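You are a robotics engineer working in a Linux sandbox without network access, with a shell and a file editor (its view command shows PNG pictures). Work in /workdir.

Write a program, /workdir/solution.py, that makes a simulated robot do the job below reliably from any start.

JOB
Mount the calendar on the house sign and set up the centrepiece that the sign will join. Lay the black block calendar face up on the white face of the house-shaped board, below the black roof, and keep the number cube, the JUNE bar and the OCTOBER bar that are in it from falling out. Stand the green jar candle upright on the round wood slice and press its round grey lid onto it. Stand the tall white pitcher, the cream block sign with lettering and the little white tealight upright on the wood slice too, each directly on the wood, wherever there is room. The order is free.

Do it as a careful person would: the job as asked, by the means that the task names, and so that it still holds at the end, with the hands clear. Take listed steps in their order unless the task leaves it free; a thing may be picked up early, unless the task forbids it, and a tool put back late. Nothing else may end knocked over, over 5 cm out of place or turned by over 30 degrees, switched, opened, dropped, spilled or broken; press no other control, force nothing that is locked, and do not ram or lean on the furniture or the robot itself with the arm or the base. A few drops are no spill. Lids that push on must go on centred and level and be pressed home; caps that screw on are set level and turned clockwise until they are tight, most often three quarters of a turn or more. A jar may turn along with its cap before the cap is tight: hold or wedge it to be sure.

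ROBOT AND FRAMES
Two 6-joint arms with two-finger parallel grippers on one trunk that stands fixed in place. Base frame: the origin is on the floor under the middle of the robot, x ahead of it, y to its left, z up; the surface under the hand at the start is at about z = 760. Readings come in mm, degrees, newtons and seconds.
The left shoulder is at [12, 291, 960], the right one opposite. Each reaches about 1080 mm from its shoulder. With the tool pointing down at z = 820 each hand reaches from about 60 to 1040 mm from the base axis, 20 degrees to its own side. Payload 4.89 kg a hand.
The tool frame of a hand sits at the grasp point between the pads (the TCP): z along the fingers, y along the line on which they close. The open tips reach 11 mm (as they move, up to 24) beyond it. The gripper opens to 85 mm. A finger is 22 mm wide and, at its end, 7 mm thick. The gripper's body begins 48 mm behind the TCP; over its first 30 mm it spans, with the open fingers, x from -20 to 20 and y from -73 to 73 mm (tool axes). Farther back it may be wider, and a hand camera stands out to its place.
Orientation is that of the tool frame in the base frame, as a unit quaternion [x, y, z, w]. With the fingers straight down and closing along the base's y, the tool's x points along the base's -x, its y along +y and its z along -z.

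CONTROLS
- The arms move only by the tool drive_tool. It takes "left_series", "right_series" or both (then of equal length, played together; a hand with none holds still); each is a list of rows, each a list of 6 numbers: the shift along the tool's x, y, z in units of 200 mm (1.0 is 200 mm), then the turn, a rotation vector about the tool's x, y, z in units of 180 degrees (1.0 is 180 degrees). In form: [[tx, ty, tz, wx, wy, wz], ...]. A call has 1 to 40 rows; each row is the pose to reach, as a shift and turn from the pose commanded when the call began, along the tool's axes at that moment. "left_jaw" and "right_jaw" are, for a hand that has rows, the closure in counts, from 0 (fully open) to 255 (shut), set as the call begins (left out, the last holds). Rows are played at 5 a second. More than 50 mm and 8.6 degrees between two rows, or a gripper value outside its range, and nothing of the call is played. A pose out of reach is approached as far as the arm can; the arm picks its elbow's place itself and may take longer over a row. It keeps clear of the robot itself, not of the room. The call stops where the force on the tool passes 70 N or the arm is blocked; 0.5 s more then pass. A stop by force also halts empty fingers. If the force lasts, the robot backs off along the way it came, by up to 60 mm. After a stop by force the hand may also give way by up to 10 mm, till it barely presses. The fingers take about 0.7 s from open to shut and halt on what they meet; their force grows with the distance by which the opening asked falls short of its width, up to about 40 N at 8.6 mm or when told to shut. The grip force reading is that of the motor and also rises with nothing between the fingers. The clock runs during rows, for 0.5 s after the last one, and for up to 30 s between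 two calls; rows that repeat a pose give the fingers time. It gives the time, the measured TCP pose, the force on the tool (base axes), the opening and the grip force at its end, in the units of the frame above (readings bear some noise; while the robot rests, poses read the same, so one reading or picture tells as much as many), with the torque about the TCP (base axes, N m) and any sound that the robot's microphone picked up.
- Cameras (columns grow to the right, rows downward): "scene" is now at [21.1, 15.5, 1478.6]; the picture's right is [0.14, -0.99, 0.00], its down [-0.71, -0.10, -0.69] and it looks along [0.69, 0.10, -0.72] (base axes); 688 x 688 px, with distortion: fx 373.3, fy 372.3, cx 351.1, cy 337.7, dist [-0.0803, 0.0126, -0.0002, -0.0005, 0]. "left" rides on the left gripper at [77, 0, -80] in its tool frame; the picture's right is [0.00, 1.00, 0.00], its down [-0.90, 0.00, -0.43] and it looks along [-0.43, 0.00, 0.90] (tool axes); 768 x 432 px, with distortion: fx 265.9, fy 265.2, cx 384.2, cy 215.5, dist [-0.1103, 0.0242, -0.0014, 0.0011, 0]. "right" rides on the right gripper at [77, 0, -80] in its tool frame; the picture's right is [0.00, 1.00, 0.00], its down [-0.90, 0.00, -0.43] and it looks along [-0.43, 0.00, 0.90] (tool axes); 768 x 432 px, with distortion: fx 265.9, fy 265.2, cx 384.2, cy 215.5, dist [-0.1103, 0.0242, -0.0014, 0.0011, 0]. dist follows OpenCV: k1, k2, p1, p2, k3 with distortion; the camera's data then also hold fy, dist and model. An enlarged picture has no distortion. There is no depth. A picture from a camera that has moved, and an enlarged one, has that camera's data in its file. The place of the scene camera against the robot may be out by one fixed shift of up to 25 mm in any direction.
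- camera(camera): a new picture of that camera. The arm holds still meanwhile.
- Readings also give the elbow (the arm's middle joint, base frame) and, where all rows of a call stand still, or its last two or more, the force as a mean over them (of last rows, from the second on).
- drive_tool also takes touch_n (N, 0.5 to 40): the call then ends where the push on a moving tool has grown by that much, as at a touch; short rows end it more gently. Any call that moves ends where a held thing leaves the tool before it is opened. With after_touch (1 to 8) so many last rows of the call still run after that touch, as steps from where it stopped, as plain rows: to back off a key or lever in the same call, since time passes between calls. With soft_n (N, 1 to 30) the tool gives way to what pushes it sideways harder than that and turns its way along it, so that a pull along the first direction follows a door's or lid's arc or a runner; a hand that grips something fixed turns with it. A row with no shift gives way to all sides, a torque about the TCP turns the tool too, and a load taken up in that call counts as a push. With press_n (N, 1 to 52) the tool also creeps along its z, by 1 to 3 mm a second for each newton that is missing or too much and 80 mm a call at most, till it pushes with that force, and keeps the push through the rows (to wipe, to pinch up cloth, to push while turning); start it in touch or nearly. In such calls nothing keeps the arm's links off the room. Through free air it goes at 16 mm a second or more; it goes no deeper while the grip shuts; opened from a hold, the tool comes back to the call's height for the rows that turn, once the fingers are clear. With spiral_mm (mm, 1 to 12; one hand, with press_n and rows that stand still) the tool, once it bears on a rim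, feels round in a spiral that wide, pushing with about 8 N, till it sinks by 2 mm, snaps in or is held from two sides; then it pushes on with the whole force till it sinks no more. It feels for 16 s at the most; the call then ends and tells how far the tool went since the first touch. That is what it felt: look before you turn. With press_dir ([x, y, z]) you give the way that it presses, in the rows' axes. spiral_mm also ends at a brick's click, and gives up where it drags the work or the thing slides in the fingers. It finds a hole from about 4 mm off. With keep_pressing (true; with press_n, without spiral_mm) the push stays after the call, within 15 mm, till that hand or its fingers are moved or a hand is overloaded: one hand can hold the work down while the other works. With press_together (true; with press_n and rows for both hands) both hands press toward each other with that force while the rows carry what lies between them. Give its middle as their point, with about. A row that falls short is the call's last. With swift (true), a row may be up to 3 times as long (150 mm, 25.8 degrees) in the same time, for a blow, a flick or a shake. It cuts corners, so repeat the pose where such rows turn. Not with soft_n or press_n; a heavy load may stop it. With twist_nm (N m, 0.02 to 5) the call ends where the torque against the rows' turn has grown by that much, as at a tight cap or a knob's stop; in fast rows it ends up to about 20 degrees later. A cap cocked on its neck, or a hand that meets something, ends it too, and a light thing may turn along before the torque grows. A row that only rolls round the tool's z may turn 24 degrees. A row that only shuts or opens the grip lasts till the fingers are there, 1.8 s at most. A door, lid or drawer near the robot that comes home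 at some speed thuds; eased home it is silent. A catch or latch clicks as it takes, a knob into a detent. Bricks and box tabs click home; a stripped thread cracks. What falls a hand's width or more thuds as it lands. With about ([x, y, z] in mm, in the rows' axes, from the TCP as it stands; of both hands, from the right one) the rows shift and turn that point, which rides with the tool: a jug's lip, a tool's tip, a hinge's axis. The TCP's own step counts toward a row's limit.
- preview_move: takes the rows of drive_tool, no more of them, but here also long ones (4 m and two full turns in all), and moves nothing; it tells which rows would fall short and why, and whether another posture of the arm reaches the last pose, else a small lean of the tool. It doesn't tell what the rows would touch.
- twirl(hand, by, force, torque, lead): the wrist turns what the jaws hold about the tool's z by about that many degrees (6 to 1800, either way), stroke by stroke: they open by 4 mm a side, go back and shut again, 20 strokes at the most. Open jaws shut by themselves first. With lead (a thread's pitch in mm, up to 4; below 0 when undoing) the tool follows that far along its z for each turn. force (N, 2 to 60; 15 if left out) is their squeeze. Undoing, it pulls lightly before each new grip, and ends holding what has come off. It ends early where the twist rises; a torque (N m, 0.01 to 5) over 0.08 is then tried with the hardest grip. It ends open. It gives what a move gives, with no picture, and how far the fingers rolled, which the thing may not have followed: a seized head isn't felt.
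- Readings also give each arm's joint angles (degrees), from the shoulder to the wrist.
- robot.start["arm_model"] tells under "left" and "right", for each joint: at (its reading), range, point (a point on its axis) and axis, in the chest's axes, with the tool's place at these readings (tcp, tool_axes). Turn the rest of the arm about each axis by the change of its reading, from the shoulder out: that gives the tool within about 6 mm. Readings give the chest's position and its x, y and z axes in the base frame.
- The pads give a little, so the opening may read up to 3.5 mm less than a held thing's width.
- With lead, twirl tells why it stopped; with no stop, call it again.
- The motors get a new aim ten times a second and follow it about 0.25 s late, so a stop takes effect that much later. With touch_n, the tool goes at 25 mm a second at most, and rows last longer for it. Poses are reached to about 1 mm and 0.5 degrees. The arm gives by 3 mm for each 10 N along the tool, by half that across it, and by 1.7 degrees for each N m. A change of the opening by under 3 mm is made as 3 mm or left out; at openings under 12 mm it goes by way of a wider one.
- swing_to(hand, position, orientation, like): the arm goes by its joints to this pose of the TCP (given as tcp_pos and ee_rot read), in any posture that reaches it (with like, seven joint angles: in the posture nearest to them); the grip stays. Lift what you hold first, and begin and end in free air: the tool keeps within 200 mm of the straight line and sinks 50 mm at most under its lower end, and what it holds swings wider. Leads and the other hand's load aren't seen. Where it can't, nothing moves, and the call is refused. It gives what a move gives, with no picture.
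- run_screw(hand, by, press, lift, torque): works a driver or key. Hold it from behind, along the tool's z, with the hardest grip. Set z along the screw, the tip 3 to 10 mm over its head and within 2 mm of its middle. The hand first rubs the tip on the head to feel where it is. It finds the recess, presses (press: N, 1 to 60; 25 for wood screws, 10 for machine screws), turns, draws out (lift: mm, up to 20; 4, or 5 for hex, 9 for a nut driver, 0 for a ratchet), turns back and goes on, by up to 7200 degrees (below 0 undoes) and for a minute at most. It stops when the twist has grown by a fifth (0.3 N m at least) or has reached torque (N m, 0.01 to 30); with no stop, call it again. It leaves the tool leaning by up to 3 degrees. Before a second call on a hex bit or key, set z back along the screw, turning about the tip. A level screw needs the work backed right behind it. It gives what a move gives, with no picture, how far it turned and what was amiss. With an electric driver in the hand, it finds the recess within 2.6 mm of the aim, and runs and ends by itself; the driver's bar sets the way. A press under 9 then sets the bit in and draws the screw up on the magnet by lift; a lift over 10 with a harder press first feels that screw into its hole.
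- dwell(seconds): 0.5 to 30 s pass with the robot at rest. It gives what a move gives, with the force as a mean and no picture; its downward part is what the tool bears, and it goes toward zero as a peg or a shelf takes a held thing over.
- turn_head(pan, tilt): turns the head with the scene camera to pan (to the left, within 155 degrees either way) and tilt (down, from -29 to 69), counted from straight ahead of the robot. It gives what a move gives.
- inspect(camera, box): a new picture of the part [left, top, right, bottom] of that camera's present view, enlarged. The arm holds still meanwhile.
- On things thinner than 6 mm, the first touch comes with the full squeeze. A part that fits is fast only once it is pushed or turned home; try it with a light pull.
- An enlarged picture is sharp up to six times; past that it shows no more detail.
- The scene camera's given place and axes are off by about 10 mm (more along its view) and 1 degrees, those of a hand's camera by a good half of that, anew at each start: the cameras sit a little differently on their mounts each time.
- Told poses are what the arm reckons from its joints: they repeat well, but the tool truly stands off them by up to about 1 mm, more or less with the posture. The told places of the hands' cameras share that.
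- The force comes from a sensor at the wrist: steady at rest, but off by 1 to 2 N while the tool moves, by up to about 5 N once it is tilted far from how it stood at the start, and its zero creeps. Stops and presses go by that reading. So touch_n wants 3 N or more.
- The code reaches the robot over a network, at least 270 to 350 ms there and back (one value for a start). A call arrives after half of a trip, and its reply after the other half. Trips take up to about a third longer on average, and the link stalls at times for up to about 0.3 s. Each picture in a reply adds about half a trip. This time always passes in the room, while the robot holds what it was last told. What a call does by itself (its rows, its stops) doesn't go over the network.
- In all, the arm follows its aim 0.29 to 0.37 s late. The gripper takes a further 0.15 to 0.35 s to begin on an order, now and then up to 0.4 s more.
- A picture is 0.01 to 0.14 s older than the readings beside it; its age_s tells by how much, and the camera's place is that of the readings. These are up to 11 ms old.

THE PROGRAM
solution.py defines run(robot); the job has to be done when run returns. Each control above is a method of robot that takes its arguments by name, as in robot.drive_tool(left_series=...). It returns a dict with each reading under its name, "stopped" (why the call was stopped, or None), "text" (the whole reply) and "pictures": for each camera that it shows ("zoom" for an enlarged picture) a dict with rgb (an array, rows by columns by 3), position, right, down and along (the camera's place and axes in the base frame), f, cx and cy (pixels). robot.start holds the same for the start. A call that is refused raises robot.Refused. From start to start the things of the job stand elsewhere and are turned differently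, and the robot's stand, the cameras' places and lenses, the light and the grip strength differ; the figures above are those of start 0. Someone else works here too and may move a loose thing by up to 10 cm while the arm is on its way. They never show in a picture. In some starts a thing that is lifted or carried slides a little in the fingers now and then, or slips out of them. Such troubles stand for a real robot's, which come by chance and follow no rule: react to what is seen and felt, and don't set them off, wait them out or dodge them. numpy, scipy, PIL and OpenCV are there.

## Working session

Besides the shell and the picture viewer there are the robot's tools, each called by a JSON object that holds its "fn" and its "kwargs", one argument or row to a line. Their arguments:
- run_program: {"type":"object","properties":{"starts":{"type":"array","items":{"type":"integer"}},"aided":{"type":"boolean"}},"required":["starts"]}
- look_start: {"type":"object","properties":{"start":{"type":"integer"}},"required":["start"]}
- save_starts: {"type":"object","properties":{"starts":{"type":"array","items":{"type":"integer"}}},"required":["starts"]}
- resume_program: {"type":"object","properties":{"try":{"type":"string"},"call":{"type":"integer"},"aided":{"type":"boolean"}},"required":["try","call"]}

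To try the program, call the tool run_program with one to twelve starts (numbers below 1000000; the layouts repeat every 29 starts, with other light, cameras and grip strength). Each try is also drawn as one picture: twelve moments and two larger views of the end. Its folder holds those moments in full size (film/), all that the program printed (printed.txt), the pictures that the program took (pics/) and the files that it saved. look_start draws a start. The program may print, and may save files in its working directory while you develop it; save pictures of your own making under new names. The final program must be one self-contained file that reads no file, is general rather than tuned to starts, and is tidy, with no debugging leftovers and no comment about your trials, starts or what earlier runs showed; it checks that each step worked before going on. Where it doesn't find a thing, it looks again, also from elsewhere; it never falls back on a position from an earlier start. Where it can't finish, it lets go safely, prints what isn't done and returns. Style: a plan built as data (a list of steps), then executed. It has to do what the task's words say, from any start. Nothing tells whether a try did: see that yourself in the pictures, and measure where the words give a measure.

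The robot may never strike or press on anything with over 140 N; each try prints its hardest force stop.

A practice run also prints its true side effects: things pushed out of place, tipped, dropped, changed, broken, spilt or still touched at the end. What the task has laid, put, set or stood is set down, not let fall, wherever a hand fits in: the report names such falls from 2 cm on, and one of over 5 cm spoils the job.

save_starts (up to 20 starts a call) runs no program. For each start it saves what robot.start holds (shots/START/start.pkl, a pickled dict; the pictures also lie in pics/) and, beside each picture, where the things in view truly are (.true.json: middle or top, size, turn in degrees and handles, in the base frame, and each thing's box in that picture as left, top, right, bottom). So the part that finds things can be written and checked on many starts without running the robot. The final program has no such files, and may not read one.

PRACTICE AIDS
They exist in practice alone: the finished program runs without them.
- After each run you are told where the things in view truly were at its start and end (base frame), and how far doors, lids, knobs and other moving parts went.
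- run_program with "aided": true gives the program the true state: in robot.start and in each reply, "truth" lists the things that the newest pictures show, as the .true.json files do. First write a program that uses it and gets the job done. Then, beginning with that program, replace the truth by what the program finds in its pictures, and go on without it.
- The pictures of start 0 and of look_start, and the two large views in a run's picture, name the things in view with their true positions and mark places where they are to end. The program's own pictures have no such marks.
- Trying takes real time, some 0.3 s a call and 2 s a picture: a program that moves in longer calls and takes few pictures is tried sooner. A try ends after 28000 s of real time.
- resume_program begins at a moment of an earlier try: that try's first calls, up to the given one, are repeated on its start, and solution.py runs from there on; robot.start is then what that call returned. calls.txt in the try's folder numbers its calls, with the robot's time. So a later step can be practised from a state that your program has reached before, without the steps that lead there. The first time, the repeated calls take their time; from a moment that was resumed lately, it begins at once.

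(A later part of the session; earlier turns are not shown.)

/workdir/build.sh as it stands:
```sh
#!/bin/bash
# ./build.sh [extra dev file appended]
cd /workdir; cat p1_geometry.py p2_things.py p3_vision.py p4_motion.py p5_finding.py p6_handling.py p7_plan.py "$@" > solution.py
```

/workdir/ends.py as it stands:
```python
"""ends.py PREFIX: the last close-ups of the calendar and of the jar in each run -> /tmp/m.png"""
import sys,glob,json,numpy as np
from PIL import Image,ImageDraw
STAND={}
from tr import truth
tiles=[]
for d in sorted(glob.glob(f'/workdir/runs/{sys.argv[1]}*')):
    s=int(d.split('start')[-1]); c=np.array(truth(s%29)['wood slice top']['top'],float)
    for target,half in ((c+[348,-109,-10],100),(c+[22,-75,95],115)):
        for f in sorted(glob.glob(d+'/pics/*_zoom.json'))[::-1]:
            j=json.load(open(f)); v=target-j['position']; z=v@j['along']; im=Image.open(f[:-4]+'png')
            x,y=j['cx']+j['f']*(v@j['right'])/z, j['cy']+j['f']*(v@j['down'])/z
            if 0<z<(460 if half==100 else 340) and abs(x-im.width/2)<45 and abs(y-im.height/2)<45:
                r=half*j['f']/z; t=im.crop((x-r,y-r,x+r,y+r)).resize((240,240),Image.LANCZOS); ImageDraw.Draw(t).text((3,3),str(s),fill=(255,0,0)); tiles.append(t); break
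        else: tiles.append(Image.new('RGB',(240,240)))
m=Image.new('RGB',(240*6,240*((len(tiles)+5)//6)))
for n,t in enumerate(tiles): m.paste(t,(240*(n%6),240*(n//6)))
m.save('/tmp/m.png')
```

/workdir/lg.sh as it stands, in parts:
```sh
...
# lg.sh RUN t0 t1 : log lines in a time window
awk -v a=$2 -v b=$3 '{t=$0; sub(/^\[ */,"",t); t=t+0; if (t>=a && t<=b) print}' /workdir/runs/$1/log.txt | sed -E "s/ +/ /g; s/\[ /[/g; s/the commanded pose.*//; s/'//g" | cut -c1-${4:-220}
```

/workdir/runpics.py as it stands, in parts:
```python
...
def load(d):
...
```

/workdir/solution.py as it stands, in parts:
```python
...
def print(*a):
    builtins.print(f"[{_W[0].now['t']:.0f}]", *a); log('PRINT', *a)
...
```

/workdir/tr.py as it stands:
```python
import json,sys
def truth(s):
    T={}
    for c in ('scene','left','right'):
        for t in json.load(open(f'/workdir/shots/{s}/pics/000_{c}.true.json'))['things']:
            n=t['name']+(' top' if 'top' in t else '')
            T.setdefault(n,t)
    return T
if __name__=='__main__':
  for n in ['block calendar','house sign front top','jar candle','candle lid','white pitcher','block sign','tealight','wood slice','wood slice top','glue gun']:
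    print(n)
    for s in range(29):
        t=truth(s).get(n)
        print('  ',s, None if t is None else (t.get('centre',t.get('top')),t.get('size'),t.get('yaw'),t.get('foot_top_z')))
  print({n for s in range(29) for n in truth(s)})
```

```bash
cd /workdir && cp final_b.py solution.py; for r in runs/044_*; do echo == $r; grep -A6 EMULATE $r/log.txt | sed -E "s/ +/ /g; s/the commanded pose.*//; s/'//g" | cut -c1-170; done; python - <<'EOF'
import pickle,numpy as np
np.set_printoptions(precision=1,suppress=True)
R=pickle.load(open('/tmp/audit_slice.pkl','rb'))
for x in sorted(R,key=lambda x:x[6][0]-x[7][0])[:6]: print(x[2:5], round(x[6][0],2), x[6][1], round(x[7][0],2), x[7][1])
EOF
```

```text
== runs/044_start135
[ 347.8 #138] EMULATE jar 169.80465143242537
[ 349.7 #139] drive 5 {right_jaw: 228} r [ 645.5 -245.1 885.2 0.1 -0.1 0.1] F[ 0.4 -1.3 -0.1] w8.4 g0.3 
[ 351.9 #140] drive 5 {right_jaw: 255} r [ 645.5 -245.5 885.2 -0. -0.1 -0.1] F[ 1.1 -2.5 -0.3] w6.4 g40.1 
[ 353.8 #141] drive 5 {} r [ 646.5 -255.6 896.2 0.1 -0.1 0.2] F[ 0.4 0.1 -6.6] w6.4 g40.0 
[ 359.1 #142] drive 10 {touch_n: 3.5} r [ 642.3 -151.7 895.8 0.1 -0.1 0.1] F[ 0.5 -0.7 -6.7] w6.4 g39.8 
[ 361.6 #143] drive 26 {touch_n: 7.409999999999999} r [ 642.9 -152.6 885.3 0.1 -0.1 0.3] F[ 0.6 0.3 -4.2] w6.4 g40.0 stopped in row 9 (right hand): the force on the tool 
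[ 363.9 #144] drive 5 {right_jaw: 165} r [ 641.8 -151.7 884.9 0.1 -0.1 -0.1] F[ 0.9 -0.2 -0.4] w30.0 g0.1 
--
[ 399.6 #161] EMULATE sign 177.37108430146185
[ 401.7 #162] drive 5 {right_jaw: 168} r [ 513.9 -170.4 853. 47.1 -0.2 -0.1] F[ 0.4 -0.7 -0.4] w29.1 g0.0 
[ 404.0 #163] drive 5 {right_jaw: 255} r [ 513.9 -170.5 853. 47.2 -0.2 -0.1] F[ 0.4 -1. 0. ] w25.2 g39.7 
[ 405.9 #164] drive 5 {} r [ 511.2 -181.5 865.3 43.8 -0. 0. ] F[ 0.6 0.2 -1.7] w25.2 g39.8 
[ 409.6 #165] drive 15 {touch_n: 3.5} r [ 519.2 -123.3 866.1 60.7 0.1 0.1] F[ 0.8 -0.5 -0.3] w24.8 g39.8 stopped in row 7 (right hand): the force on the tool changed by a
[ 411.5 #166] drive 5 {right_jaw: 255} r [ 519.2 -123.6 866.1 60.7 -0. 0.2] F[ 0.5 -0.2 -0.7] w24.8 g39.4 
[ 413.4 #167] drive 5 {} r [ 518.4 -136.1 877.2 56.7 0. -0.4] F[ 0.6 0.3 -2. ] w24.8 g39.9 
--
[ 579.4 #248] EMULATE pitcher 168.19958787960786
[ 582.0 #249] drive 5 {left_jaw: 222} l [ 631.6 331.5 1022.5 -15.2 -0.1 6.2] F[ 0. -0.3 0. ] w10.8 g0.1 
[ 584.3 #250] drive 5 {left_jaw: 255} l [ 631.7 331.4 1022.5 -15.2 -0.1 6.2] F[ 0.3 -0.8 0.2] w5.6 g38.7 
[ 585.6 #251] drive 11 {touch_n: 3.21} l [ 631.7 331.2 1022.4 -15.2 -0.1 6.1] F[ 0.2 -1. 1.5] w5.6 g38.8 stopped in row 2 (left hand): the force on the tool changed by as
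[ 588.0 #252] drive 5 {left_jaw: 135} l [ 631.7 331.3 1022.4 -15.2 -0.1 6.2] F[-0.1 -0.1 -0.1] w40.0 g0.1 
[ 589.9 #253] drive 5 {} l [ 629.4 321.6 1121.6 -15.2 -0. 6.2] F[-0.2 -0.8 -0.3] w40.0 g0.0 
[ 589.9 #253] PRINT stand the pitcher on the wood slice: the pitcher has slipped
== runs/044_start201
[ 299.9 #119] EMULATE jar 187.90749620922662
[ 302.7 #120] drive 5 {right_jaw: 228} r [ 693. -266.3 865.1 0.3 0.1 0.2] F[-0.6 -2.4 0.5] w9.2 g1.1 
[ 305.1 #121] drive 5 {right_jaw: 255} r [ 693. -266.2 865.1 0.3 0.1 0.2] F[-0.6 -2.6 0.1] w6.3 g20.9 
[ 306.5 #122] drive 10 {touch_n: 3.28} r [ 693. -266.2 865.1 0.3 0.1 0.2] F[-0.4 -0.5 0.9] w6.3 g20.5 stopped in row 3 (right hand): the force on the tool changed by as m
[ 309.0 #123] drive 5 {right_jaw: 165} r [ 693. -266.2 865.1 0.3 0.1 0.2] F[-0.6 0. 0.1] w30.3 g0.1 
[ 311.0 #124] drive 5 {} r [ 692.4 -266.2 964.7 0.3 0.1 0.2] F[-0.5 -0.2 -0.4] w30.3 g0.1 
[ 311.0 #124] PRINT stand the jar candle on the wood slice: the jar has slipped
--
[ 394.6 #155] EMULATE sign 185.95115780059785
[ 397.1 #156] drive 5 {right_jaw: 168} r [ 518.9 -108.1 870.9 -74.6 0.3 0. ] F[-0.3 -0.5 0. ] w29.6 g0.1 
[ 399.5 #157] drive 5 {right_jaw: 255} r [ 518.9 -108.1 870.9 -74.6 0.2 -0.1] F[-0.5 -0.2 -0.2] w25.2 g20.8 
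[ 401.6 #158] drive 5 {} r [ 520.6 -119.2 884. -73.7 -0.2 0.1] F[-0.2 -0.3 -1.1] w25.2 g21.2 
[ 405.0 #159] drive 18 {touch_n: 3.5} r [510.2 -71.2 883.4 -77.4 -0.1 -0.1] F[ 0.1 -0.2 -0.7] w25.2 g20.6 stopped in row 6 (right hand): the force on the tool changed by 
[ 407.1 #160] drive 5 {right_jaw: 255} r [510.5 -71.7 883.4 -77.4 0.1 -0.1] F[ 0.1 -0.1 -0.7] w25.2 g21.4 
[ 409.1 #161] drive 5 {} r [513.8 -84.5 896.1 -76.1 0. 0.3] F[ 0. 0.2 -1.2] w25.2 g20.5 
--
[ 599.6 #241] EMULATE pitcher 186.3062588912827
[ 602.1 #242] drive 5 {left_jaw: 222} l [ 574. 301.4 1040.6 11.4 0.1 -6.3] F[-0.2 1. -0.7] w11.1 g0.0 
[ 604.5 #243] drive 5 {left_jaw: 255} l [ 573.9 301.6 1040.4 11.4 0.1 -6.2] F[-0.4 0.5 -0.5] w5.5 g19.6 
[ 606.6 #244] drive 5 {} l [ 570.5 312.2 1052.6 15.4 -0.1 -6. ] F[-0.4 -0.3 -4. ] w5.5 g20.3 
[ 613.4 #245] drive 13 {touch_n: 3.5} l [ 615.5 178.9 1050.8 -30.3 0.3 -5.9] F[-0.4 0.3 -3.2] w5.5 g19.5 
[ 614.9 #246] drive 2 {} l [ 615.5 179.9 1052.3 -29.8 -0.2 -5.9] F[-0.7 0.1 -3.6] w5.5 g20.4 
[ 617.6 #247] drive 26 {touch_n: 5.449999999999999} l [ 616.4 180.4 1040.7 -29.8 -0.2 -6. ] F[ 0.5 0.4 -2.9] w5.5 g20.0 stopped in row 9 (left hand): the force on the too
== runs/044_start204
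[ 352.1 #138] EMULATE jar 193.07592240118365
[ 354.1 #139] drive 5 {right_jaw: 228} r [ 697. -218.5 885.7 0.1 -0. -0.1] F[ 1. -2. 1.4] w9.0 g1.5 
[ 356.5 #140] drive 5 {right_jaw: 255} r [ 697.1 -218.3 886. 0.1 -0. -0.2] F[-0.6 -2.6 2.2] w6.4 g31.8 
[ 358.5 #141] drive 5 {} r [ 697.7 -230.2 894.9 0.2 0. 0.1] F[ 0.3 0.5 -6.1] w6.4 g31.8 
[ 364.8 #142] drive 12 {touch_n: 3.5} r [ 692.1 -101.7 896.6 0.2 0. 0.1] F[-0.1 -0.3 -5.5] w6.4 g32.1 
[ 367.4 #143] drive 26 {touch_n: 7.27} r [ 692.4 -102.4 886.7 0.2 0.1 0.7] F[ 1. 0.3 -4.1] w6.4 g32.1 stopped in row 9 (right hand): the force on the tool changed by as m
[ 370.2 #144] drive 5 {right_jaw: 165} r [ 692.5 -101.6 886.7 -0.1 -0. 0.1] F[ 0.4 -0.1 0.5] w30.1 g0.1 
--
[ 411.8 #161] EMULATE sign 195.61628658868065
[ 414.0 #162] drive 5 {right_jaw: 168} r [ 612. -165.7 872.1 -44.5 -0.1 0.3] F[0.6 0. 0.2] w29.1 g0.0 
[ 416.7 #163] drive 5 {right_jaw: 255} r [ 612. -165.7 872.2 -44.5 -0.1 0.3] F[0.6 0.3 0.1] w0.0 g23.8 
[ 419.3 #164] drive 5 {right_jaw: 117} r [ 612. -165.7 872.2 -44.5 -0.1 0.3] F[0.2 0.2 0.3] w46.1 g0.0 
[ 421.5 #165] drive 6 {} r [ 611.9 -165.7 972.7 -44.5 -0. 0.4] F[ 0.6 0.4 -0.2] w46.1 g0.0 
[ 421.5 #165] PRINT stand the block sign on the wood slice: the sign has slipped
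[ 423.8 #166] drive 6 {right_jaw: 0} r [ 733.8 -1.5 1108.2 -19.4 -7. -0.1] F[0.3 0.6 0.2] w85.1 g0.0 
--
[ 607.4 #241] EMULATE pitcher 193.26667636137876
[ 609.8 #242] drive 5 {left_jaw: 222} l [ 673.8 170.1 1038.7 -17.4 -0.2 6.1] F[0.6 0.7 0. ] w10.9 g0.4 
[ 612.2 #243] drive 5 {left_jaw: 255} l [ 673.9 170.2 1038.7 -17.4 -0.2 6.1] F[ 0.6 0.7 -0.2] w5.1 g30.7 
[ 614.2 #244] drive 5 {} l [ 675.7 182.2 1052.2 -16.1 -0.1 6.1] F[ 0.5 0.2 -3.5] w5.1 g31.2 
[ 620.8 #245] drive 12 {touch_n: 3.5} l [ 669.8 51.6 1052.3 -29.9 0.2 6. ] F[ 0.8 1. -3. ] w5.1 g30.4 
[ 623.6 #246] drive 26 {touch_n: 5.38} l [ 670.2 51. 1039.5 -30.1 0. 6.2] F[ 0.9 -0.1 -2.1] w5.1 g29.9 stopped in row 10 (left hand): the force on the tool changed by as 
[ 626.2 #247] drive 5 {left_jaw: 135} l [ 670.2 51. 1039.6 -30.1 0. 6.2] F[1. 0.5 0.1] w40.0 g0.1 
== runs/044_start451
[ 354.7 #143] EMULATE jar 192.07977632592252
[ 356.8 #144] drive 5 {right_jaw: 228} r [ 625.9 -214.2 886.3 15.2 0.3 0.2] F[ 1.6 -2.1 0.3] w10.4 g0.4 
[ 359.2 #145] drive 5 {right_jaw: 255} r [ 625.5 -213.7 886.5 15.2 0.5 0.2] F[ 1.7 -2.4 0.8] w4.8 g32.9 
[ 361.3 #146] drive 5 {} r [ 628.2 -224.7 894.9 15.2 -0.2 -0.4] F[ 0.8 -0.1 -7.4] w4.8 g33.0 
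[ 367.7 #147] drive 12 {touch_n: 3.5} r [ 606. -101.4 897.6 14.8 -0.1 0.5] F[ 0.3 -0.5 -6. ] w4.8 g33.1 
[ 369.1 #148] drive 2 {} r [ 605.9 -101.5 896.7 15.3 -0.1 0.1] F[ 0.7 0. -6.6] w4.8 g33.2 
[ 371.6 #149] drive 26 {touch_n: 7.6899999999999995} r [ 605.7 -102.4 887.6 15.2 -0.1 0.4] F[ 0.8 0.1 -5.1] w4.8 g32.8 stopped in row 8 (right hand): the force on the too
--
[ 413.9 #166] EMULATE sign 189.7942435112274
[ 416.3 #167] drive 5 {right_jaw: 168} r [ 485.1 -148.3 853. -35.7 0.3 -0. ] F[-0.4 -0.3 -0.4] w29.3 g0.0 
[ 418.8 #168] drive 5 {right_jaw: 255} r [ 485.1 -148.3 853. -35.7 0.3 -0.1] F[ 0. -0.2 -0.7] w24.8 g35.0 
[ 420.9 #169] drive 5 {} r [ 485. -161.3 865.8 -32. -0.4 0.1] F[-0.3 -0.3 -1.6] w24.8 g35.4 
[ 423.3 #170] drive 17 {touch_n: 3.5} r [ 483.8 -138.5 865.6 -38.8 0.3 -0.2] F[ 0. 0.1 -2.3] w25.2 g35.1 stopped in row 4 (right hand): the force on the tool changed by a
[ 425.3 #171] drive 5 {right_jaw: 255} r [ 483.9 -139. 865.7 -38.8 -0. 0. ] F[-0.1 0. -2.5] w25.2 g34.7 
[ 427.3 #172] drive 5 {} r [ 484. -148.8 877.4 -35.6 -0. 0.1] F[ 0.1 0.3 -2.7] w25.2 g34.5 
--
[ 581.8 #239] EMULATE pitcher 189.49881491112058
[ 584.2 #240] drive 5 {left_jaw: 222} l [ 531.9 250.8 1040.7 2. 0. -6.3] F[-1. 1.4 -0.1] w11.2 g0.2 
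[ 587.6 #241] drive 5 {left_jaw: 255} l [ 532. 250.9 1040.8 2.1 -0.1 -6.1] F[-0.7 0.5 -0.7] w5.2 g33.2 
[ 590.6 #242] drive 5 {} l [ 528.7 260.7 1051.6 3. -0. -6.2] F[-0.7 0.4 -3.6] w5.2 g33.2 
[ 597.5 #243] drive 13 {touch_n: 3.5} l [ 592.6 135.3 1052.1 0.2 -0.1 -5.8] F[-0.8 0.5 -3.1] w5.2 g33.9 
[ 600.3 #244] drive 26 {touch_n: 5.38} l [ 593. 135.5 1040. 0.2 -0. -6. ] F[-0.9 0.5 -2. ] w5.6 g33.5 stopped in row 10 (left hand): the force on the tool changed by as m
[ 603.1 #245] drive 5 {left_jaw: 135} l [ 592.7 134.8 1040. -0.1 0. -6. ] F[-0.5 0.4 0.2] w40.0 g0.0 
('037_start459', 283, 413) 0.45 [619.4  19.  760.  278.3] 0.3 [632.   10.8 760.  203.9]
('037_start454', 258, 413) 0.84 [619.3 -30.7 760.  269.6] 0.49 [618.1 -21.4 760.   58.2]
('037_start450', 144, 412) 0.88 [569.2  69.  760.  269.6] 0.52 [567.8  78.  760.   58.7]
('037_start452', 283, 413) 0.84 [570.6 -29.5 760.  269.7] 0.48 [576.5 -33.4 760.  211.6]
('037_start455', 251, 413) 0.86 [570.4 -29.8 760.  269.7] 0.48 [568.4 -20.7 760.   60.3]
('037_start452', 258, 414) 0.87 [570.8 -29.7 760.  269.8] 0.48 [576.8 -33.5 760.  211.2]
```

```bash
cd /workdir && ./build.sh && cp solution.py final_c.py && awk 'length>120' solution.py | wc -l && python -m pyflakes solution.py 2>&1 | head; python fuzz.py cand 2
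```

```text
0
python3.13: No module named pyflakes
58 runs 0 odd 0 failed
```

{"fn": "run_program", "kwargs": {
  "starts": [500,501,502,503,504,505,506,507,508,509,510,511]
}}

```text
start 500: the program ran to its end; ended at 611 s after 256 calls; force stops 0; side effects: none; picture: runs/045_start500/film.png
truly, at the start (base frame, mm): block calendar middle [931.0, 99.0, 777.0], turned -142.0 degrees; house sign front top [965.0, -87.0, 765.0], turned -102.0 degrees; jar candle middle [650.0, -240.0, 804.0], turned -90.0 degrees; wood slice top [620.0, 20.0, 785.0], turned -90.0 degrees; white pitcher middle [594.0, 491.0, 890.0], turned -100.0 degrees; block sign middle [641.0, -347.0, 797.0], turned 161.0 degrees; tealight middle [935.0, -229.0, 768.0], turned 91.0 degrees; glue gun trigger middle [865.0, -378.0, 776.0], turned to -0.0 degrees (shut 0.0, open 17.0); glue gun middle [863.0, -389.0, 776.0], turned -67.0 degrees; candle lid middle [510.0, -240.0, 767.0], turned -90.0 degrees; loaded glue stick middle [884.0, -262.0, 776.0], slid to 0.0 (shut 0.0, open 126.0); glue gun cord middle [785.0, -559.0, 768.0]; wood slice middle [623.0, 20.0, 772.0], turned -90.0 degrees; drip tile middle [959.0, -452.0, 762.0], turned -67.0 degrees; wood offcut middle [769.0, 141.0, 764.0], turned -105.0 degrees
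truly, at the end (base frame, mm): block calendar middle [968.0, -110.0, 782.0], turned -96.0 degrees; house sign front top [967.0, -108.0, 765.0], turned -96.0 degrees; jar candle middle [644.0, -56.0, 829.0], turned -90.0 degrees; wood slice top [620.0, 20.0, 785.0], turned -90.0 degrees; white pitcher middle [660.0, 83.0, 915.0], turned -105.0 degrees; block sign middle [531.0, 28.0, 822.0], turned 90.0 degrees; tealight middle [721.0, 8.0, 793.0], turned 45.0 degrees
truly, parts that move: glue gun trigger turns from 0 (shut) to 17 (open) degrees: -0 at the start, -0 to -0 on the way, -0 at the end; loaded glue stick slides from 0 (shut) to 126 (open) mm: 0 at the start, 0 to 0 on the way, 0 at the end; feed carriage slides from 0 (shut) to 5 (open) mm: -0 at the start, -0 to -0 on the way, -0 at the end; outlet switch turns from -9 (shut) to 9 (open) degrees: 9 at the start, 9 to 9 on the way, 9 at the end
stand the pitcher on the wood slice: the pitcher has slipped
All done.

start 501: the program ran to its end; ended at 551 s after 226 calls; force stops 0; side effects: none; picture: runs/045_start501/film.png
truly, at the start (base frame, mm): block calendar middle [919.0, 62.0, 777.0], turned -8.0 degrees; house sign front top [915.0, -137.0, 765.0], turned -102.0 degrees; jar candle middle [594.0, -283.0, 804.0], turned 156.0 degrees; wood slice top [570.0, -30.0, 785.0], turned -90.0 degrees; white pitcher middle [550.0, 270.0, 890.0], turned -90.0 degrees; block sign middle [463.0, -521.0, 797.0], turned -82.0 degrees; tealight middle [578.0, -420.0, 768.0], turned 74.0 degrees; wood slice middle [573.0, -30.0, 772.0], turned -90.0 degrees; glue gun trigger middle [816.0, -428.0, 776.0], turned to -0.0 degrees (shut 0.0, open 17.0); glue gun middle [813.0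, -439.0, 776.0], turned -67.0 degrees; wood offcut middle [719.0, 92.0, 764.0], turned -105.0 degrees; glue gun cord middle [735.0, -609.0, 768.0]; wood offcut middle [745.0, 143.0, 764.0], turned -50.0 degrees; loaded glue stick middle [834.0, -311.0, 776.0], slid to 0.0 (shut 0.0, open 126.0); candle lid middle [460.0, -290.0, 767.0], turned -90.0 degrees; drip tile middle [910.0, -502.0, 762.0], turned -67.0 degrees
truly, at the end (base frame, mm): block calendar middle [919.0, -138.0, 782.0], turned -102.0 degrees; house sign front top [915.0, -137.0, 765.0], turned -102.0 degrees; jar candle middle [593.0, -106.0, 829.0], turned 156.0 degrees; wood slice top [570.0, -30.0, 785.0], turned -90.0 degrees; white pitcher middle [611.0, 46.0, 915.0], turned -89.0 degrees; block sign middle [483.0, -21.0, 822.0], turned 90.0 degrees; tealight middle [673.0, -41.0, 793.0], turned 119.0 degrees
truly, parts that move: glue gun trigger turns from 0 (shut) to 17 (open) degrees: -0 at the start, -0 to -0 on the way, -0 at the end; loaded glue stick slides from 0 (shut) to 126 (open) mm: 0 at the start, 0 to 0 on the way, 0 at the end; feed carriage slides from 0 (shut) to 5 (open) mm: -0 at the start, -0 to -0 on the way, -0 at the end; outlet switch turns from -9 (shut) to 9 (open) degrees: 9 at the start, 9 to 9 on the way, 9 at the end
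All done.

start 502: the program ran to its end; ended at 563 s after 228 calls; force stops 0; side effects: none; picture: runs/045_start502/film.png
truly, at the start (base frame, mm): block calendar middle [947.0, 160.0, 777.0], turned -30.0 degrees; house sign front top [965.0, -37.0, 765.0], turned -102.0 degrees; jar candle middle [638.0, -234.0, 804.0], turned 80.0 degrees; wood slice top [620.0, 70.0, 785.0], turned -90.0 degrees; white pitcher middle [637.0, 511.0, 890.0], turned 171.0 degrees; block sign middle [563.0, -541.0, 797.0], turned 38.0 degrees; tealight middle [736.0, -138.0, 768.0], turned 13.0 degrees; glue gun cord middle [785.0, -509.0, 768.0]; wood slice middle [623.0, 70.0, 772.0], turned -90.0 degrees; glue gun trigger middle [866.0, -328.0, 776.0], turned to -0.0 degrees (shut 0.0, open 17.0); glue gun middle [863.0, -339.0, 776.0], turned -67.0 degrees; outlet switch middle [816.0, -696.0, 798.0], turned to 9.0 degrees (shut -9.0, open 9.0); candle lid middle [510.0, -190.0, 767.0], turned -90.0 degrees; loaded glue stick middle [884.0, -212.0, 776.0], slid to 0.0 (shut 0.0, open 126.0); wood offcut middle [769.0, 191.0, 764.0], turned -105.0 degrees; drip tile middle [959.0, -402.0, 762.0], turned -67.0 degrees
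truly, at the end (base frame, mm): block calendar middle [969.0, -40.0, 782.0], turned -102.0 degrees; house sign front top [965.0, -37.0, 765.0], turned -102.0 degrees; jar candle middle [642.0, -6.0, 829.0], turned 80.0 degrees; wood slice top [620.0, 70.0, 785.0], turned -90.0 degrees; white pitcher middle [627.0, 155.0, 915.0], turned 59.0 degrees; block sign middle [534.0, 78.0, 822.0], turned 90.0 degrees; tealight middle [723.0, 58.0, 793.0], turned 12.0 degrees
truly, parts that move: glue gun trigger turns from 0 (shut) to 17 (open) degrees: -0 at the start, -0 to -0 on the way, -0 at the end; outlet switch turns from -9 (shut) to 9 (open) degrees: 9 at the start, 9 to 9 on the way, 9 at the end; loaded glue stick slides from 0 (shut) to 126 (open) mm: 0 at the start, 0 to 0 on the way, 0 at the end; feed carriage slides from 0 (shut) to 5 (open) mm: -0 at the start, -0 to -0 on the way, -0 at the end
All done.

start 503: the program ran to its end; ended at 583 s after 230 calls; force stops 0; side effects: none; picture: runs/045_start503/film.png
truly, at the start (base frame, mm): block calendar middle [966.0, 121.0, 777.0], turned -84.0 degrees; house sign front top [1015.0, -87.0, 765.0], turned -102.0 degrees; jar candle middle [700.0, -240.0, 804.0], turned -90.0 degrees; wood slice top [670.0, 20.0, 785.0], turned -90.0 degrees; white pitcher middle [556.0, 527.0, 890.0], turned -20.0 degrees; block sign middle [659.0, -481.0, 797.0], turned -68.0 degrees; tealight middle [887.0, -206.0, 768.0], turned -99.0 degrees; wood offcut middle [819.0, 141.0, 764.0], turned -105.0 degrees; wood offcut middle [845.0, 193.0, 764.0], turned -50.0 degrees; blank plaque middle [835.0, 330.0, 766.0], turned -86.0 degrees; wood slice middle [673.0, 20.0, 772.0], turned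 -90.0 degrees; candle lid middle [560.0, -240.0, 767.0], turned -90.0 degrees; low digit cube middle [911.0, 134.0, 777.0], turned -84.0 degrees; month bar middle [933.0, 120.0, 777.0], turned -86.0 degrees; month bar middle [934.0, 119.0, 768.0], turned -85.0 degrees; foam brush middle [966.0, 345.0, 766.0], turned 82.0 degrees
truly, at the end (base frame, mm): block calendar middle [1014.0, -89.0, 782.0], turned -103.0 degrees; house sign front top [1015.0, -87.0, 765.0], turned -102.0 degrees; jar candle middle [691.0, -57.0, 829.0], turned -90.0 degrees; wood slice top [670.0, 20.0, 785.0], turned -90.0 degrees; white pitcher middle [704.0, 103.0, 915.0], turned -45.0 degrees; block sign middle [581.0, 28.0, 822.0], turned -90.0 degrees; tealight middle [772.0, 7.0, 793.0], turned -99.0 degrees
truly, parts that move: loaded glue stick slides from 0 (shut) to 126 (open) mm: 0 at the start, 0 to 0 on the way, 0 at the end; glue gun trigger turns from 0 (shut) to 17 (open) degrees: -0 at the start, -0 to -0 on the way, -0 at the end; feed carriage slides from 0 (shut) to 5 (open) mm: -0 at the start, -0 to -0 on the way, -0 at the end; outlet switch turns from -9 (shut) to 9 (open) degrees: 9 at the start, 9 to 9 on the way, 9 at the end
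All done.

start 504: the program ran to its end; ended at 651 s after 256 calls; force stops 0; side effects: none; picture: runs/045_start504/film.png
truly, at the start (base frame, mm): block calendar middle [907.0, 130.0, 777.0], turned 164.0 degrees; house sign front top [965.0, -87.0, 765.0], turned -102.0 degrees; jar candle middle [659.0, -272.0, 804.0], turned 22.0 degrees; wood slice top [620.0, 20.0, 785.0], turned -90.0 degrees; white pitcher middle [649.0, 330.0, 890.0], turned -179.0 degrees; block sign middle [571.0, -423.0, 797.0], turned 25.0 degrees; tealight middle [782.0, -197.0, 768.0], turned 34.0 degrees; candle lid middle [510.0, -240.0, 767.0], turned -90.0 degrees; wood slice middle [623.0, 20.0, 772.0], turned -90.0 degrees; glue gun trigger middle [865.0, -378.0, 776.0], turned to -0.0 degrees (shut 0.0, open 17.0); loaded glue stick middle [884.0, -262.0, 776.0], slid to 0.0 (shut 0.0, open 126.0); glue gun middle [863.0, -389.0, 776.0], turned -67.0 degrees; wood offcut middle [769.0, 141.0, 764.0], turned -105.0 degrees
truly, at the end (base frame, mm): block calendar middle [968.0, -89.0, 782.0], turned -102.0 degrees; house sign front top [965.0, -87.0, 765.0], turned -102.0 degrees; jar candle middle [644.0, -56.0, 829.0], turned 26.0 degrees; wood slice top [620.0, 20.0, 785.0], turned -90.0 degrees; white pitcher middle [661.0, 84.0, 915.0], turned -105.0 degrees; block sign middle [533.0, 24.0, 822.0], turned 90.0 degrees; tealight middle [722.0, 8.0, 793.0], turned 79.0 degrees
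truly, parts that move: glue gun trigger turns from 0 (shut) to 17 (open) degrees: -0 at the start, -0 to -0 on the way, -0 at the end; loaded glue stick slides from 0 (shut) to 126 (open) mm: 0 at the start, 0 to 0 on the way, 0 at the end; feed carriage slides from 0 (shut) to 5 (open) mm: -0 at the start, -0 to -0 on the way, -0 at the end; outlet switch turns from -9 (shut) to 9 (open) degrees: 9 at the start, 9 to 9 on the way, 9 at the end
All done.

start 505: the program ran to its end; ended at 529 s after 224 calls; force stops 0; side effects: none; picture: runs/045_start505/film.png
truly, at the start (base frame, mm): block calendar middle [873.0, 160.0, 777.0], turned -142.0 degrees; house sign front top [915.0, -37.0, 765.0], turned -102.0 degrees; jar candle middle [600.0, -190.0, 804.0], turned -90.0 degrees; wood slice top [570.0, 70.0, 785.0], turned -90.0 degrees; white pitcher middle [514.0, 341.0, 890.0], turned -108.0 degrees; block sign middle [452.0, -453.0, 797.0], turned -64.0 degrees; tealight middle [521.0, -282.0, 768.0], turned -82.0 degrees; wood slice middle [573.0, 70.0, 772.0], turned -90.0 degrees; candle lid middle [460.0, -190.0, 767.0], turned -90.0 degrees; wood offcut middle [719.0, 191.0, 764.0], turned -105.0 degrees; wood offcut middle [745.0, 243.0, 764.0], turned -50.0 degrees; glue gun trigger middle [816.0, -328.0, 776.0], turned to -0.0 degrees (shut 0.0, open 17.0); glue gun middle [813.0, -339.0, 776.0], turned -67.0 degrees; loaded glue stick middle [834.0, -212.0, 776.0], slid to 0.0 (shut 0.0, open 126.0); blank plaque middle [735.0, 380.0, 766.0], turned -86.0 degrees
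truly, at the end (base frame, mm): block calendar middle [918.0, -38.0, 782.0], turned -102.0 degrees; house sign front top [915.0, -37.0, 765.0], turned -102.0 degrees; jar candle middle [594.0, -6.0, 829.0], turned -90.0 degrees; wood slice top [570.0, 70.0, 785.0], turned -90.0 degrees; white pitcher middle [612.0, 134.0, 915.0], turned -106.0 degrees; block sign middle [482.0, 78.0, 822.0], turned -90.0 degrees; tealight middle [673.0, 59.0, 793.0], turned -81.0 degrees
truly, parts that move: glue gun trigger turns from 0 (shut) to 17 (open) degrees: -0 at the start, -0 to -0 on the way, -0 at the end; loaded glue stick slides from 0 (shut) to 126 (open) mm: 0 at the start, 0 to 0 on the way, 0 at the end; feed carriage slides from 0 (shut) to 5 (open) mm: -0 at the start, -0 to -0 on the way, -0 at the end; outlet switch turns from -9 (shut) to 9 (open) degrees: 9 at the start, 9 to 9 on the way, 9 at the end
All done.

start 506: the program ran to its end; ended at 580 s after 232 calls; force stops 0; side effects: none; picture: runs/045_start506/film.png
truly, at the start (base frame, mm): block calendar middle [919.0, 73.0, 777.0], turned 104.0 degrees; house sign front top [965.0, -87.0, 765.0], turned -102.0 degrees; jar candle middle [650.0, -240.0, 804.0], turned -90.0 degrees; wood slice top [620.0, 20.0, 785.0], turned -90.0 degrees; white pitcher middle [593.0, 428.0, 890.0], turned -20.0 degrees; block sign middle [511.0, -356.0, 797.0], turned -24.0 degrees; tealight middle [833.0, -143.0, 768.0], turned -90.0 degrees; wood slice middle [623.0, 20.0, 772.0], turned -90.0 degrees; candle lid middle [510.0, -240.0, 767.0], turned -90.0 degrees; wood offcut middle [769.0, 141.0, 764.0], turned -105.0 degrees; wood offcut middle [795.0, 193.0, 764.0],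 turned -50.0 degrees; glue gun trigger middle [865.0, -378.0, 776.0], turned to -0.0 degrees (shut 0.0, open 17.0); glue gun cord middle [785.0, -559.0, 768.0]; blank plaque middle [785.0, 330.0, 766.0], turned -86.0 degrees
truly, at the end (base frame, mm): block calendar middle [968.0, -86.0, 782.0], turned -102.0 degrees; house sign front top [965.0, -87.0, 765.0], turned -102.0 degrees; jar candle middle [643.0, -56.0, 829.0], turned -90.0 degrees; wood slice top [620.0, 20.0, 785.0], turned -90.0 degrees; white pitcher middle [654.0, 103.0, 915.0], turned -46.0 degrees; block sign middle [532.0, 28.0, 822.0], turned 90.0 degrees; tealight middle [722.0, 8.0, 793.0], turned -90.0 degrees
truly, parts that move: glue gun trigger turns from 0 (shut) to 17 (open) degrees: -0 at the start, -0 to -0 on the way, -0 at the end; loaded glue stick slides from 0 (shut) to 126 (open) mm: 0 at the start, 0 to 0 on the way, 0 at the end; feed carriage slides from 0 (shut) to 5 (open) mm: -0 at the start, -0 to -0 on the way, -0 at the end
All done.

start 507: the program ran to its end; ended at 542 s after 230 calls; force stops 0; side effects: none; picture: runs/045_start507/film.png
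truly, at the start (base frame, mm): block calendar middle [867.0, 152.0, 777.0], turned 174.0 degrees; house sign front top [915.0, -87.0, 765.0], turned -102.0 degrees; jar candle middle [602.0, -261.0, 804.0], turned -102.0 degrees; wood slice top [570.0, 20.0, 785.0], turned -90.0 degrees; white pitcher middle [550.0, 320.0, 890.0], turned -90.0 degrees; block sign middle [495.0, -469.0, 797.0], turned 157.0 degrees; tealight middle [780.0, -118.0, 768.0], turned 91.0 degrees; wood slice middle [573.0, 20.0, 772.0], turned -90.0 degrees; wood offcut middle [719.0, 142.0, 764.0], turned -105.0 degrees; wood offcut middle [745.0, 193.0, 764.0], turned -50.0 degrees; blank plaque middle [735.0, 330.0, 766.0], turned -86.0 degrees; candle lid middle [460.0, -240.0, 767.0], turned -90.0 degrees; month bar middle [872.0, 184.0, 777.0], turned 172.0 degrees; low digit cube middle [891.0, 202.0, 777.0], turned 174.0 degrees; month bar middle [819.0, -68.0, 765.0], turned 87.0 degrees
truly, at the end (base frame, mm): block calendar middle [919.0, -89.0, 782.0], turned -102.0 degrees; house sign front top [915.0, -87.0, 765.0], turned -102.0 degrees; jar candle middle [593.0, -56.0, 829.0], turned -102.0 degrees; wood slice top [570.0, 20.0, 785.0], turned -90.0 degrees; white pitcher middle [613.0, 93.0, 915.0], turned -90.0 degrees; block sign middle [482.0, 28.0, 822.0], turned -90.0 degrees; tealight middle [672.0, 8.0, 793.0], turned 91.0 degrees
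truly, parts that move: loaded glue stick slides from 0 (shut) to 126 (open) mm: 0 at the start, 0 to 0 on the way, 0 at the end; feed carriage slides from 0 (shut) to 5 (open) mm: -0 at the start, -0 to -0 on the way, -0 at the end; glue gun trigger turns from 0 (shut) to 17 (open) degrees: -0 at the start, -0 to -0 on the way, -0 at the end; outlet switch turns from -9 (shut) to 9 (open) degrees: 9 at the start, 9 to 9 on the way, 9 at the end
All done.

start 508: the program ran to its end; ended at 597 s after 250 calls; force stops 0; side effects: none; picture: runs/045_start508/film.png
truly, at the start (base frame, mm): block calendar middle [896.0, 151.0, 777.0], turned 94.0 degrees; house sign front top [915.0, -37.0, 765.0], turned -102.0 degrees; jar candle middle [584.0, -201.0, 804.0], turned 95.0 degrees; wood slice top [570.0, 70.0, 785.0], turned -90.0 degrees; white pitcher middle [554.0, 513.0, 890.0], turned 82.0 degrees; block sign middle [547.0, -500.0, 797.0], turned -163.0 degrees; tealight middle [776.0, -38.0, 768.0], turned -112.0 degrees; wood slice middle [573.0, 70.0, 772.0], turned -90.0 degrees; glue gun trigger middle [816.0, -328.0, 776.0], turned to -0.0 degrees (shut 0.0, open 17.0); glue gun cord middle [735.0, -509.0, 768.0]; glue gun middle [813.0, -339.0, 776.0], turned -67.0 degrees; candle lid middle [460.0, -190.0, 767.0], turned -90.0 degrees; loaded glue stick middle [834.0, -211.0, 776.0], slid to 0.0 (shut 0.0, open 126.0); wood offcut middle [719.0, 192.0, 764.0], turned -105.0 degrees; wood offcut middle [745.0, 243.0, 764.0], turned -50.0 degrees; drip tile middle [910.0, -402.0, 762.0], turned -67.0 degrees
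truly, at the end (base frame, mm): block calendar middle [916.0, -39.0, 782.0], turned -103.0 degrees; house sign front top [915.0, -37.0, 765.0], turned -102.0 degrees; jar candle middle [592.0, -5.0, 829.0], turned 94.0 degrees; wood slice top [570.0, 70.0, 785.0], turned -90.0 degrees; white pitcher middle [575.0, 149.0, 915.0], turned 61.0 degrees; block sign middle [484.0, 79.0, 822.0], turned -90.0 degrees; tealight middle [672.0, 60.0, 793.0], turned -112.0 degrees
truly, parts that move: glue gun trigger turns from 0 (shut) to 17 (open) degrees: -0 at the start, -0 to -0 on the way, -0 at the end; loaded glue stick slides from 0 (shut) to 126 (open) mm: 0 at the start, 0 to 0 on the way, 0 at the end; feed carriage slides from 0 (shut) to 5 (open) mm: -0 at the start, -0 to -0 on the way, -0 at the end; outlet switch turns from -9 (shut) to 9 (open) degrees: 9 at the start, 9 to 9 on the way, 9 at the end
All done.

start 509: the program ran to its end; ended at 631 s after 255 calls; force stops 0; side effects: none; picture: runs/045_start509/film.png
truly, at the start (base frame, mm): block calendar middle [840.0, 86.0, 777.0], turned 85.0 degrees; house sign front top [915.0, -87.0, 765.0], turned -102.0 degrees; jar candle middle [583.0, -227.0, 804.0], turned -91.0 degrees; wood slice top [570.0, 20.0, 785.0], turned -90.0 degrees; white pitcher middle [466.0, 387.0, 890.0], turned -85.0 degrees; block sign middle [564.0, -405.0, 797.0], turned 48.0 degrees; tealight middle [779.0, -189.0, 768.0], turned 167.0 degrees; wood slice middle [573.0, 20.0, 772.0], turned -90.0 degrees; glue gun cord middle [735.0, -559.0, 768.0]; glue gun trigger middle [816.0, -378.0, 776.0], turned to -0.0 degrees (shut 0.0, open 17.0); candle lid middle [460.0, -240.0, 767.0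], turned -90.0 degrees; wood offcut middle [719.0, 142.0, 764.0], turned -105.0 degrees; wood offcut middle [745.0, 193.0, 764.0], turned -50.0 degrees; glue gun middle [813.0, -389.0, 776.0], turned -67.0 degrees; blank plaque middle [735.0, 330.0, 766.0], turned -86.0 degrees; loaded glue stick middle [834.0, -261.0, 776.0], slid to 0.0 (shut 0.0, open 126.0)
truly, at the end (base frame, mm): block calendar middle [918.0, -88.0, 782.0], turned -103.0 degrees; house sign front top [915.0, -87.0, 765.0], turned -102.0 degrees; jar candle middle [594.0, -55.0, 829.0], turned -91.0 degrees; wood slice top [570.0, 20.0, 785.0], turned -90.0 degrees; white pitcher middle [612.0, 95.0, 915.0], turned -90.0 degrees; block sign middle [484.0, 29.0, 822.0], turned -90.0 degrees; tealight middle [672.0, 8.0, 793.0], turned -133.0 degrees
truly, parts that move: glue gun trigger turns from 0 (shut) to 17 (open) degrees: -0 at the start, -0 to -0 on the way, -0 at the end; loaded glue stick slides from 0 (shut) to 126 (open) mm: 0 at the start, 0 to 0 on the way, 0 at the end; feed carriage slides from 0 (shut) to 5 (open) mm: -0 at the start, -0 to -0 on the way, -0 at the end; outlet switch turns from -9 (shut) to 9 (open) degrees: 9 at the start, 9 to 9 on the way, 9 at the end
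stand the pitcher on the wood slice: the pitcher has slipped
All done.

start 510: the program ran to its end; ended at 630 s after 244 calls; force stops 0; side effects: none; picture: runs/045_start510/film.png
truly, at the start (base frame, mm): block calendar middle [895.0, 66.0, 777.0], turned 40.0 degrees; house sign front top [915.0, -137.0, 765.0], turned -102.0 degrees; jar candle middle [596.0, -362.0, 804.0], turned -87.0 degrees; wood slice top [570.0, -30.0, 785.0], turned -90.0 degrees; white pitcher middle [573.0, 333.0, 890.0], turned -174.0 degrees; block sign middle [611.0, -594.0, 797.0], turned -64.0 degrees; tealight middle [702.0, -282.0, 768.0], turned 167.0 degrees; candle lid middle [460.0, -290.0, 767.0], turned -90.0 degrees; wood slice middle [573.0, -30.0, 772.0], turned -90.0 degrees
truly, at the end (base frame, mm): block calendar middle [919.0, -138.0, 782.0], turned -102.0 degrees; house sign front top [915.0, -137.0, 765.0], turned -102.0 degrees; jar candle middle [592.0, -107.0, 829.0], turned -87.0 degrees; wood slice top [570.0, -30.0, 785.0], turned -90.0 degrees; white pitcher middle [611.0, 32.0, 915.0], turned -105.0 degrees; block sign middle [483.0, -21.0, 822.0], turned -90.0 degrees; tealight middle [673.0, -41.0, 793.0], turned 122.0 degrees
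truly, parts that move: loaded glue stick slides from 0 (shut) to 126 (open) mm: 0 at the start, 0 to 0 on the way, 0 at the end; glue gun trigger turns from 0 (shut) to 17 (open) degrees: -0 at the start, -0 to -0 on the way, -0 at the end; feed carriage slides from 0 (shut) to 5 (open) mm: -0 at the start, -0 to -0 on the way, -0 at the end; outlet switch turns from -9 (shut) to 9 (open) degrees: 9 at the start, 9 to 9 on the way, 9 at the end
All done.

start 511: the program ran to its end; ended at 637 s after 252 calls; force stops 0; side effects: none; picture: runs/045_start511/film.png
truly, at the start (base frame, mm): block calendar middle [943.0, 52.0, 777.0], turned 35.0 degrees; house sign front top [915.0, -137.0, 765.0], turned -102.0 degrees; jar candle middle [583.0, -359.0, 804.0], turned 86.0 degrees; wood slice top [570.0, -30.0, 785.0], turned -90.0 degrees; white pitcher middle [547.0, 337.0, 890.0], turned -96.0 degrees; block sign middle [576.0, -585.0, 797.0], turned -125.0 degrees; tealight middle [772.0, -241.0, 768.0], turned -27.0 degrees; wood slice middle [573.0, -30.0, 772.0], turned -90.0 degrees; glue gun cord middle [735.0, -609.0, 768.0]; wood offcut middle [719.0, 91.0, 764.0], turned -105.0 degrees; wood offcut middle [745.0, 143.0, 764.0], turned -50.0 degrees; glue gun trigger middle [815.0, -428.0, 776.0], turned to -0.0 degrees (shut 0.0, open 17.0); candle lid middle [460.0, -290.0, 767.0], turned -90.0 degrees; glue gun middle [813.0, -439.0, 776.0], turned -67.0 degrees; outlet switch middle [766.0, -796.0, 798.0], turned to 9.0 degrees (shut -9.0, open 9.0); blank plaque middle [735.0, 280.0, 766.0], turned -86.0 degrees
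truly, at the end (base frame, mm): block calendar middle [919.0, -137.0, 782.0], turned -103.0 degrees; house sign front top [915.0, -137.0, 765.0], turned -102.0 degrees; jar candle middle [593.0, -105.0, 829.0], turned 86.0 degrees; wood slice top [570.0, -30.0, 785.0], turned -90.0 degrees; white pitcher middle [613.0, 39.0, 915.0], turned -103.0 degrees; block sign middle [483.0, -22.0, 822.0], turned -90.0 degrees; tealight middle [674.0, -40.0, 793.0], turned -72.0 degrees
truly, parts that move: glue gun trigger turns from 0 (shut) to 17 (open) degrees: -0 at the start, -0 to -0 on the way, -0 at the end; outlet switch turns from -9 (shut) to 9 (open) degrees: 9 at the start, 9 to 9 on the way, 9 at the end; loaded glue stick slides from 0 (shut) to 126 (open) mm: 0 at the start, 0 to 0 on the way, 0 at the end; feed carriage slides from 0 (shut) to 5 (open) mm: -0 at the start, -0 to -0 on the way, -0 at the end
All done.
```

```bash
cd /workdir; python ends.py 045; cat runpics.py; ls runs/045_start500/film | head -20
```

```text
"""load(run dir): the zoom pictures of a clean run with the hand that took each, and the camera fixes."""
import glob,json,os,pickle,numpy as np
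from PIL import Image
import solution as S
def load(d):
    fs=sorted(glob.glob(d+'/pics/*_zoom.json')); P=[]
    for f in fs:
        j=json.load(open(f)); j['rgb']=np.array(Image.open(f[:-4]+'png').convert('RGB')); j['n']=int(os.path.basename(f)[:3]); P.append(j)
    plain=[os.path.basename(f) for f in glob.glob(d+'/pics/*.json')]
    c=d+'/fix.pkl'
    if not os.path.exists(c): pickle.dump({'left':S.calibrate(P[:7]),'right':S.calibrate(P[7:14])},open(c,'wb'))
    return P,pickle.load(open(c,'rb'))
00_0s.png
01_23s.png
02_54s.png
03_91s.png
04_127s.png
05_170s.png
06_202s.png
07_252s.png
08_326s.png
09_408s.png
10_503s.png
11_611s.png
```

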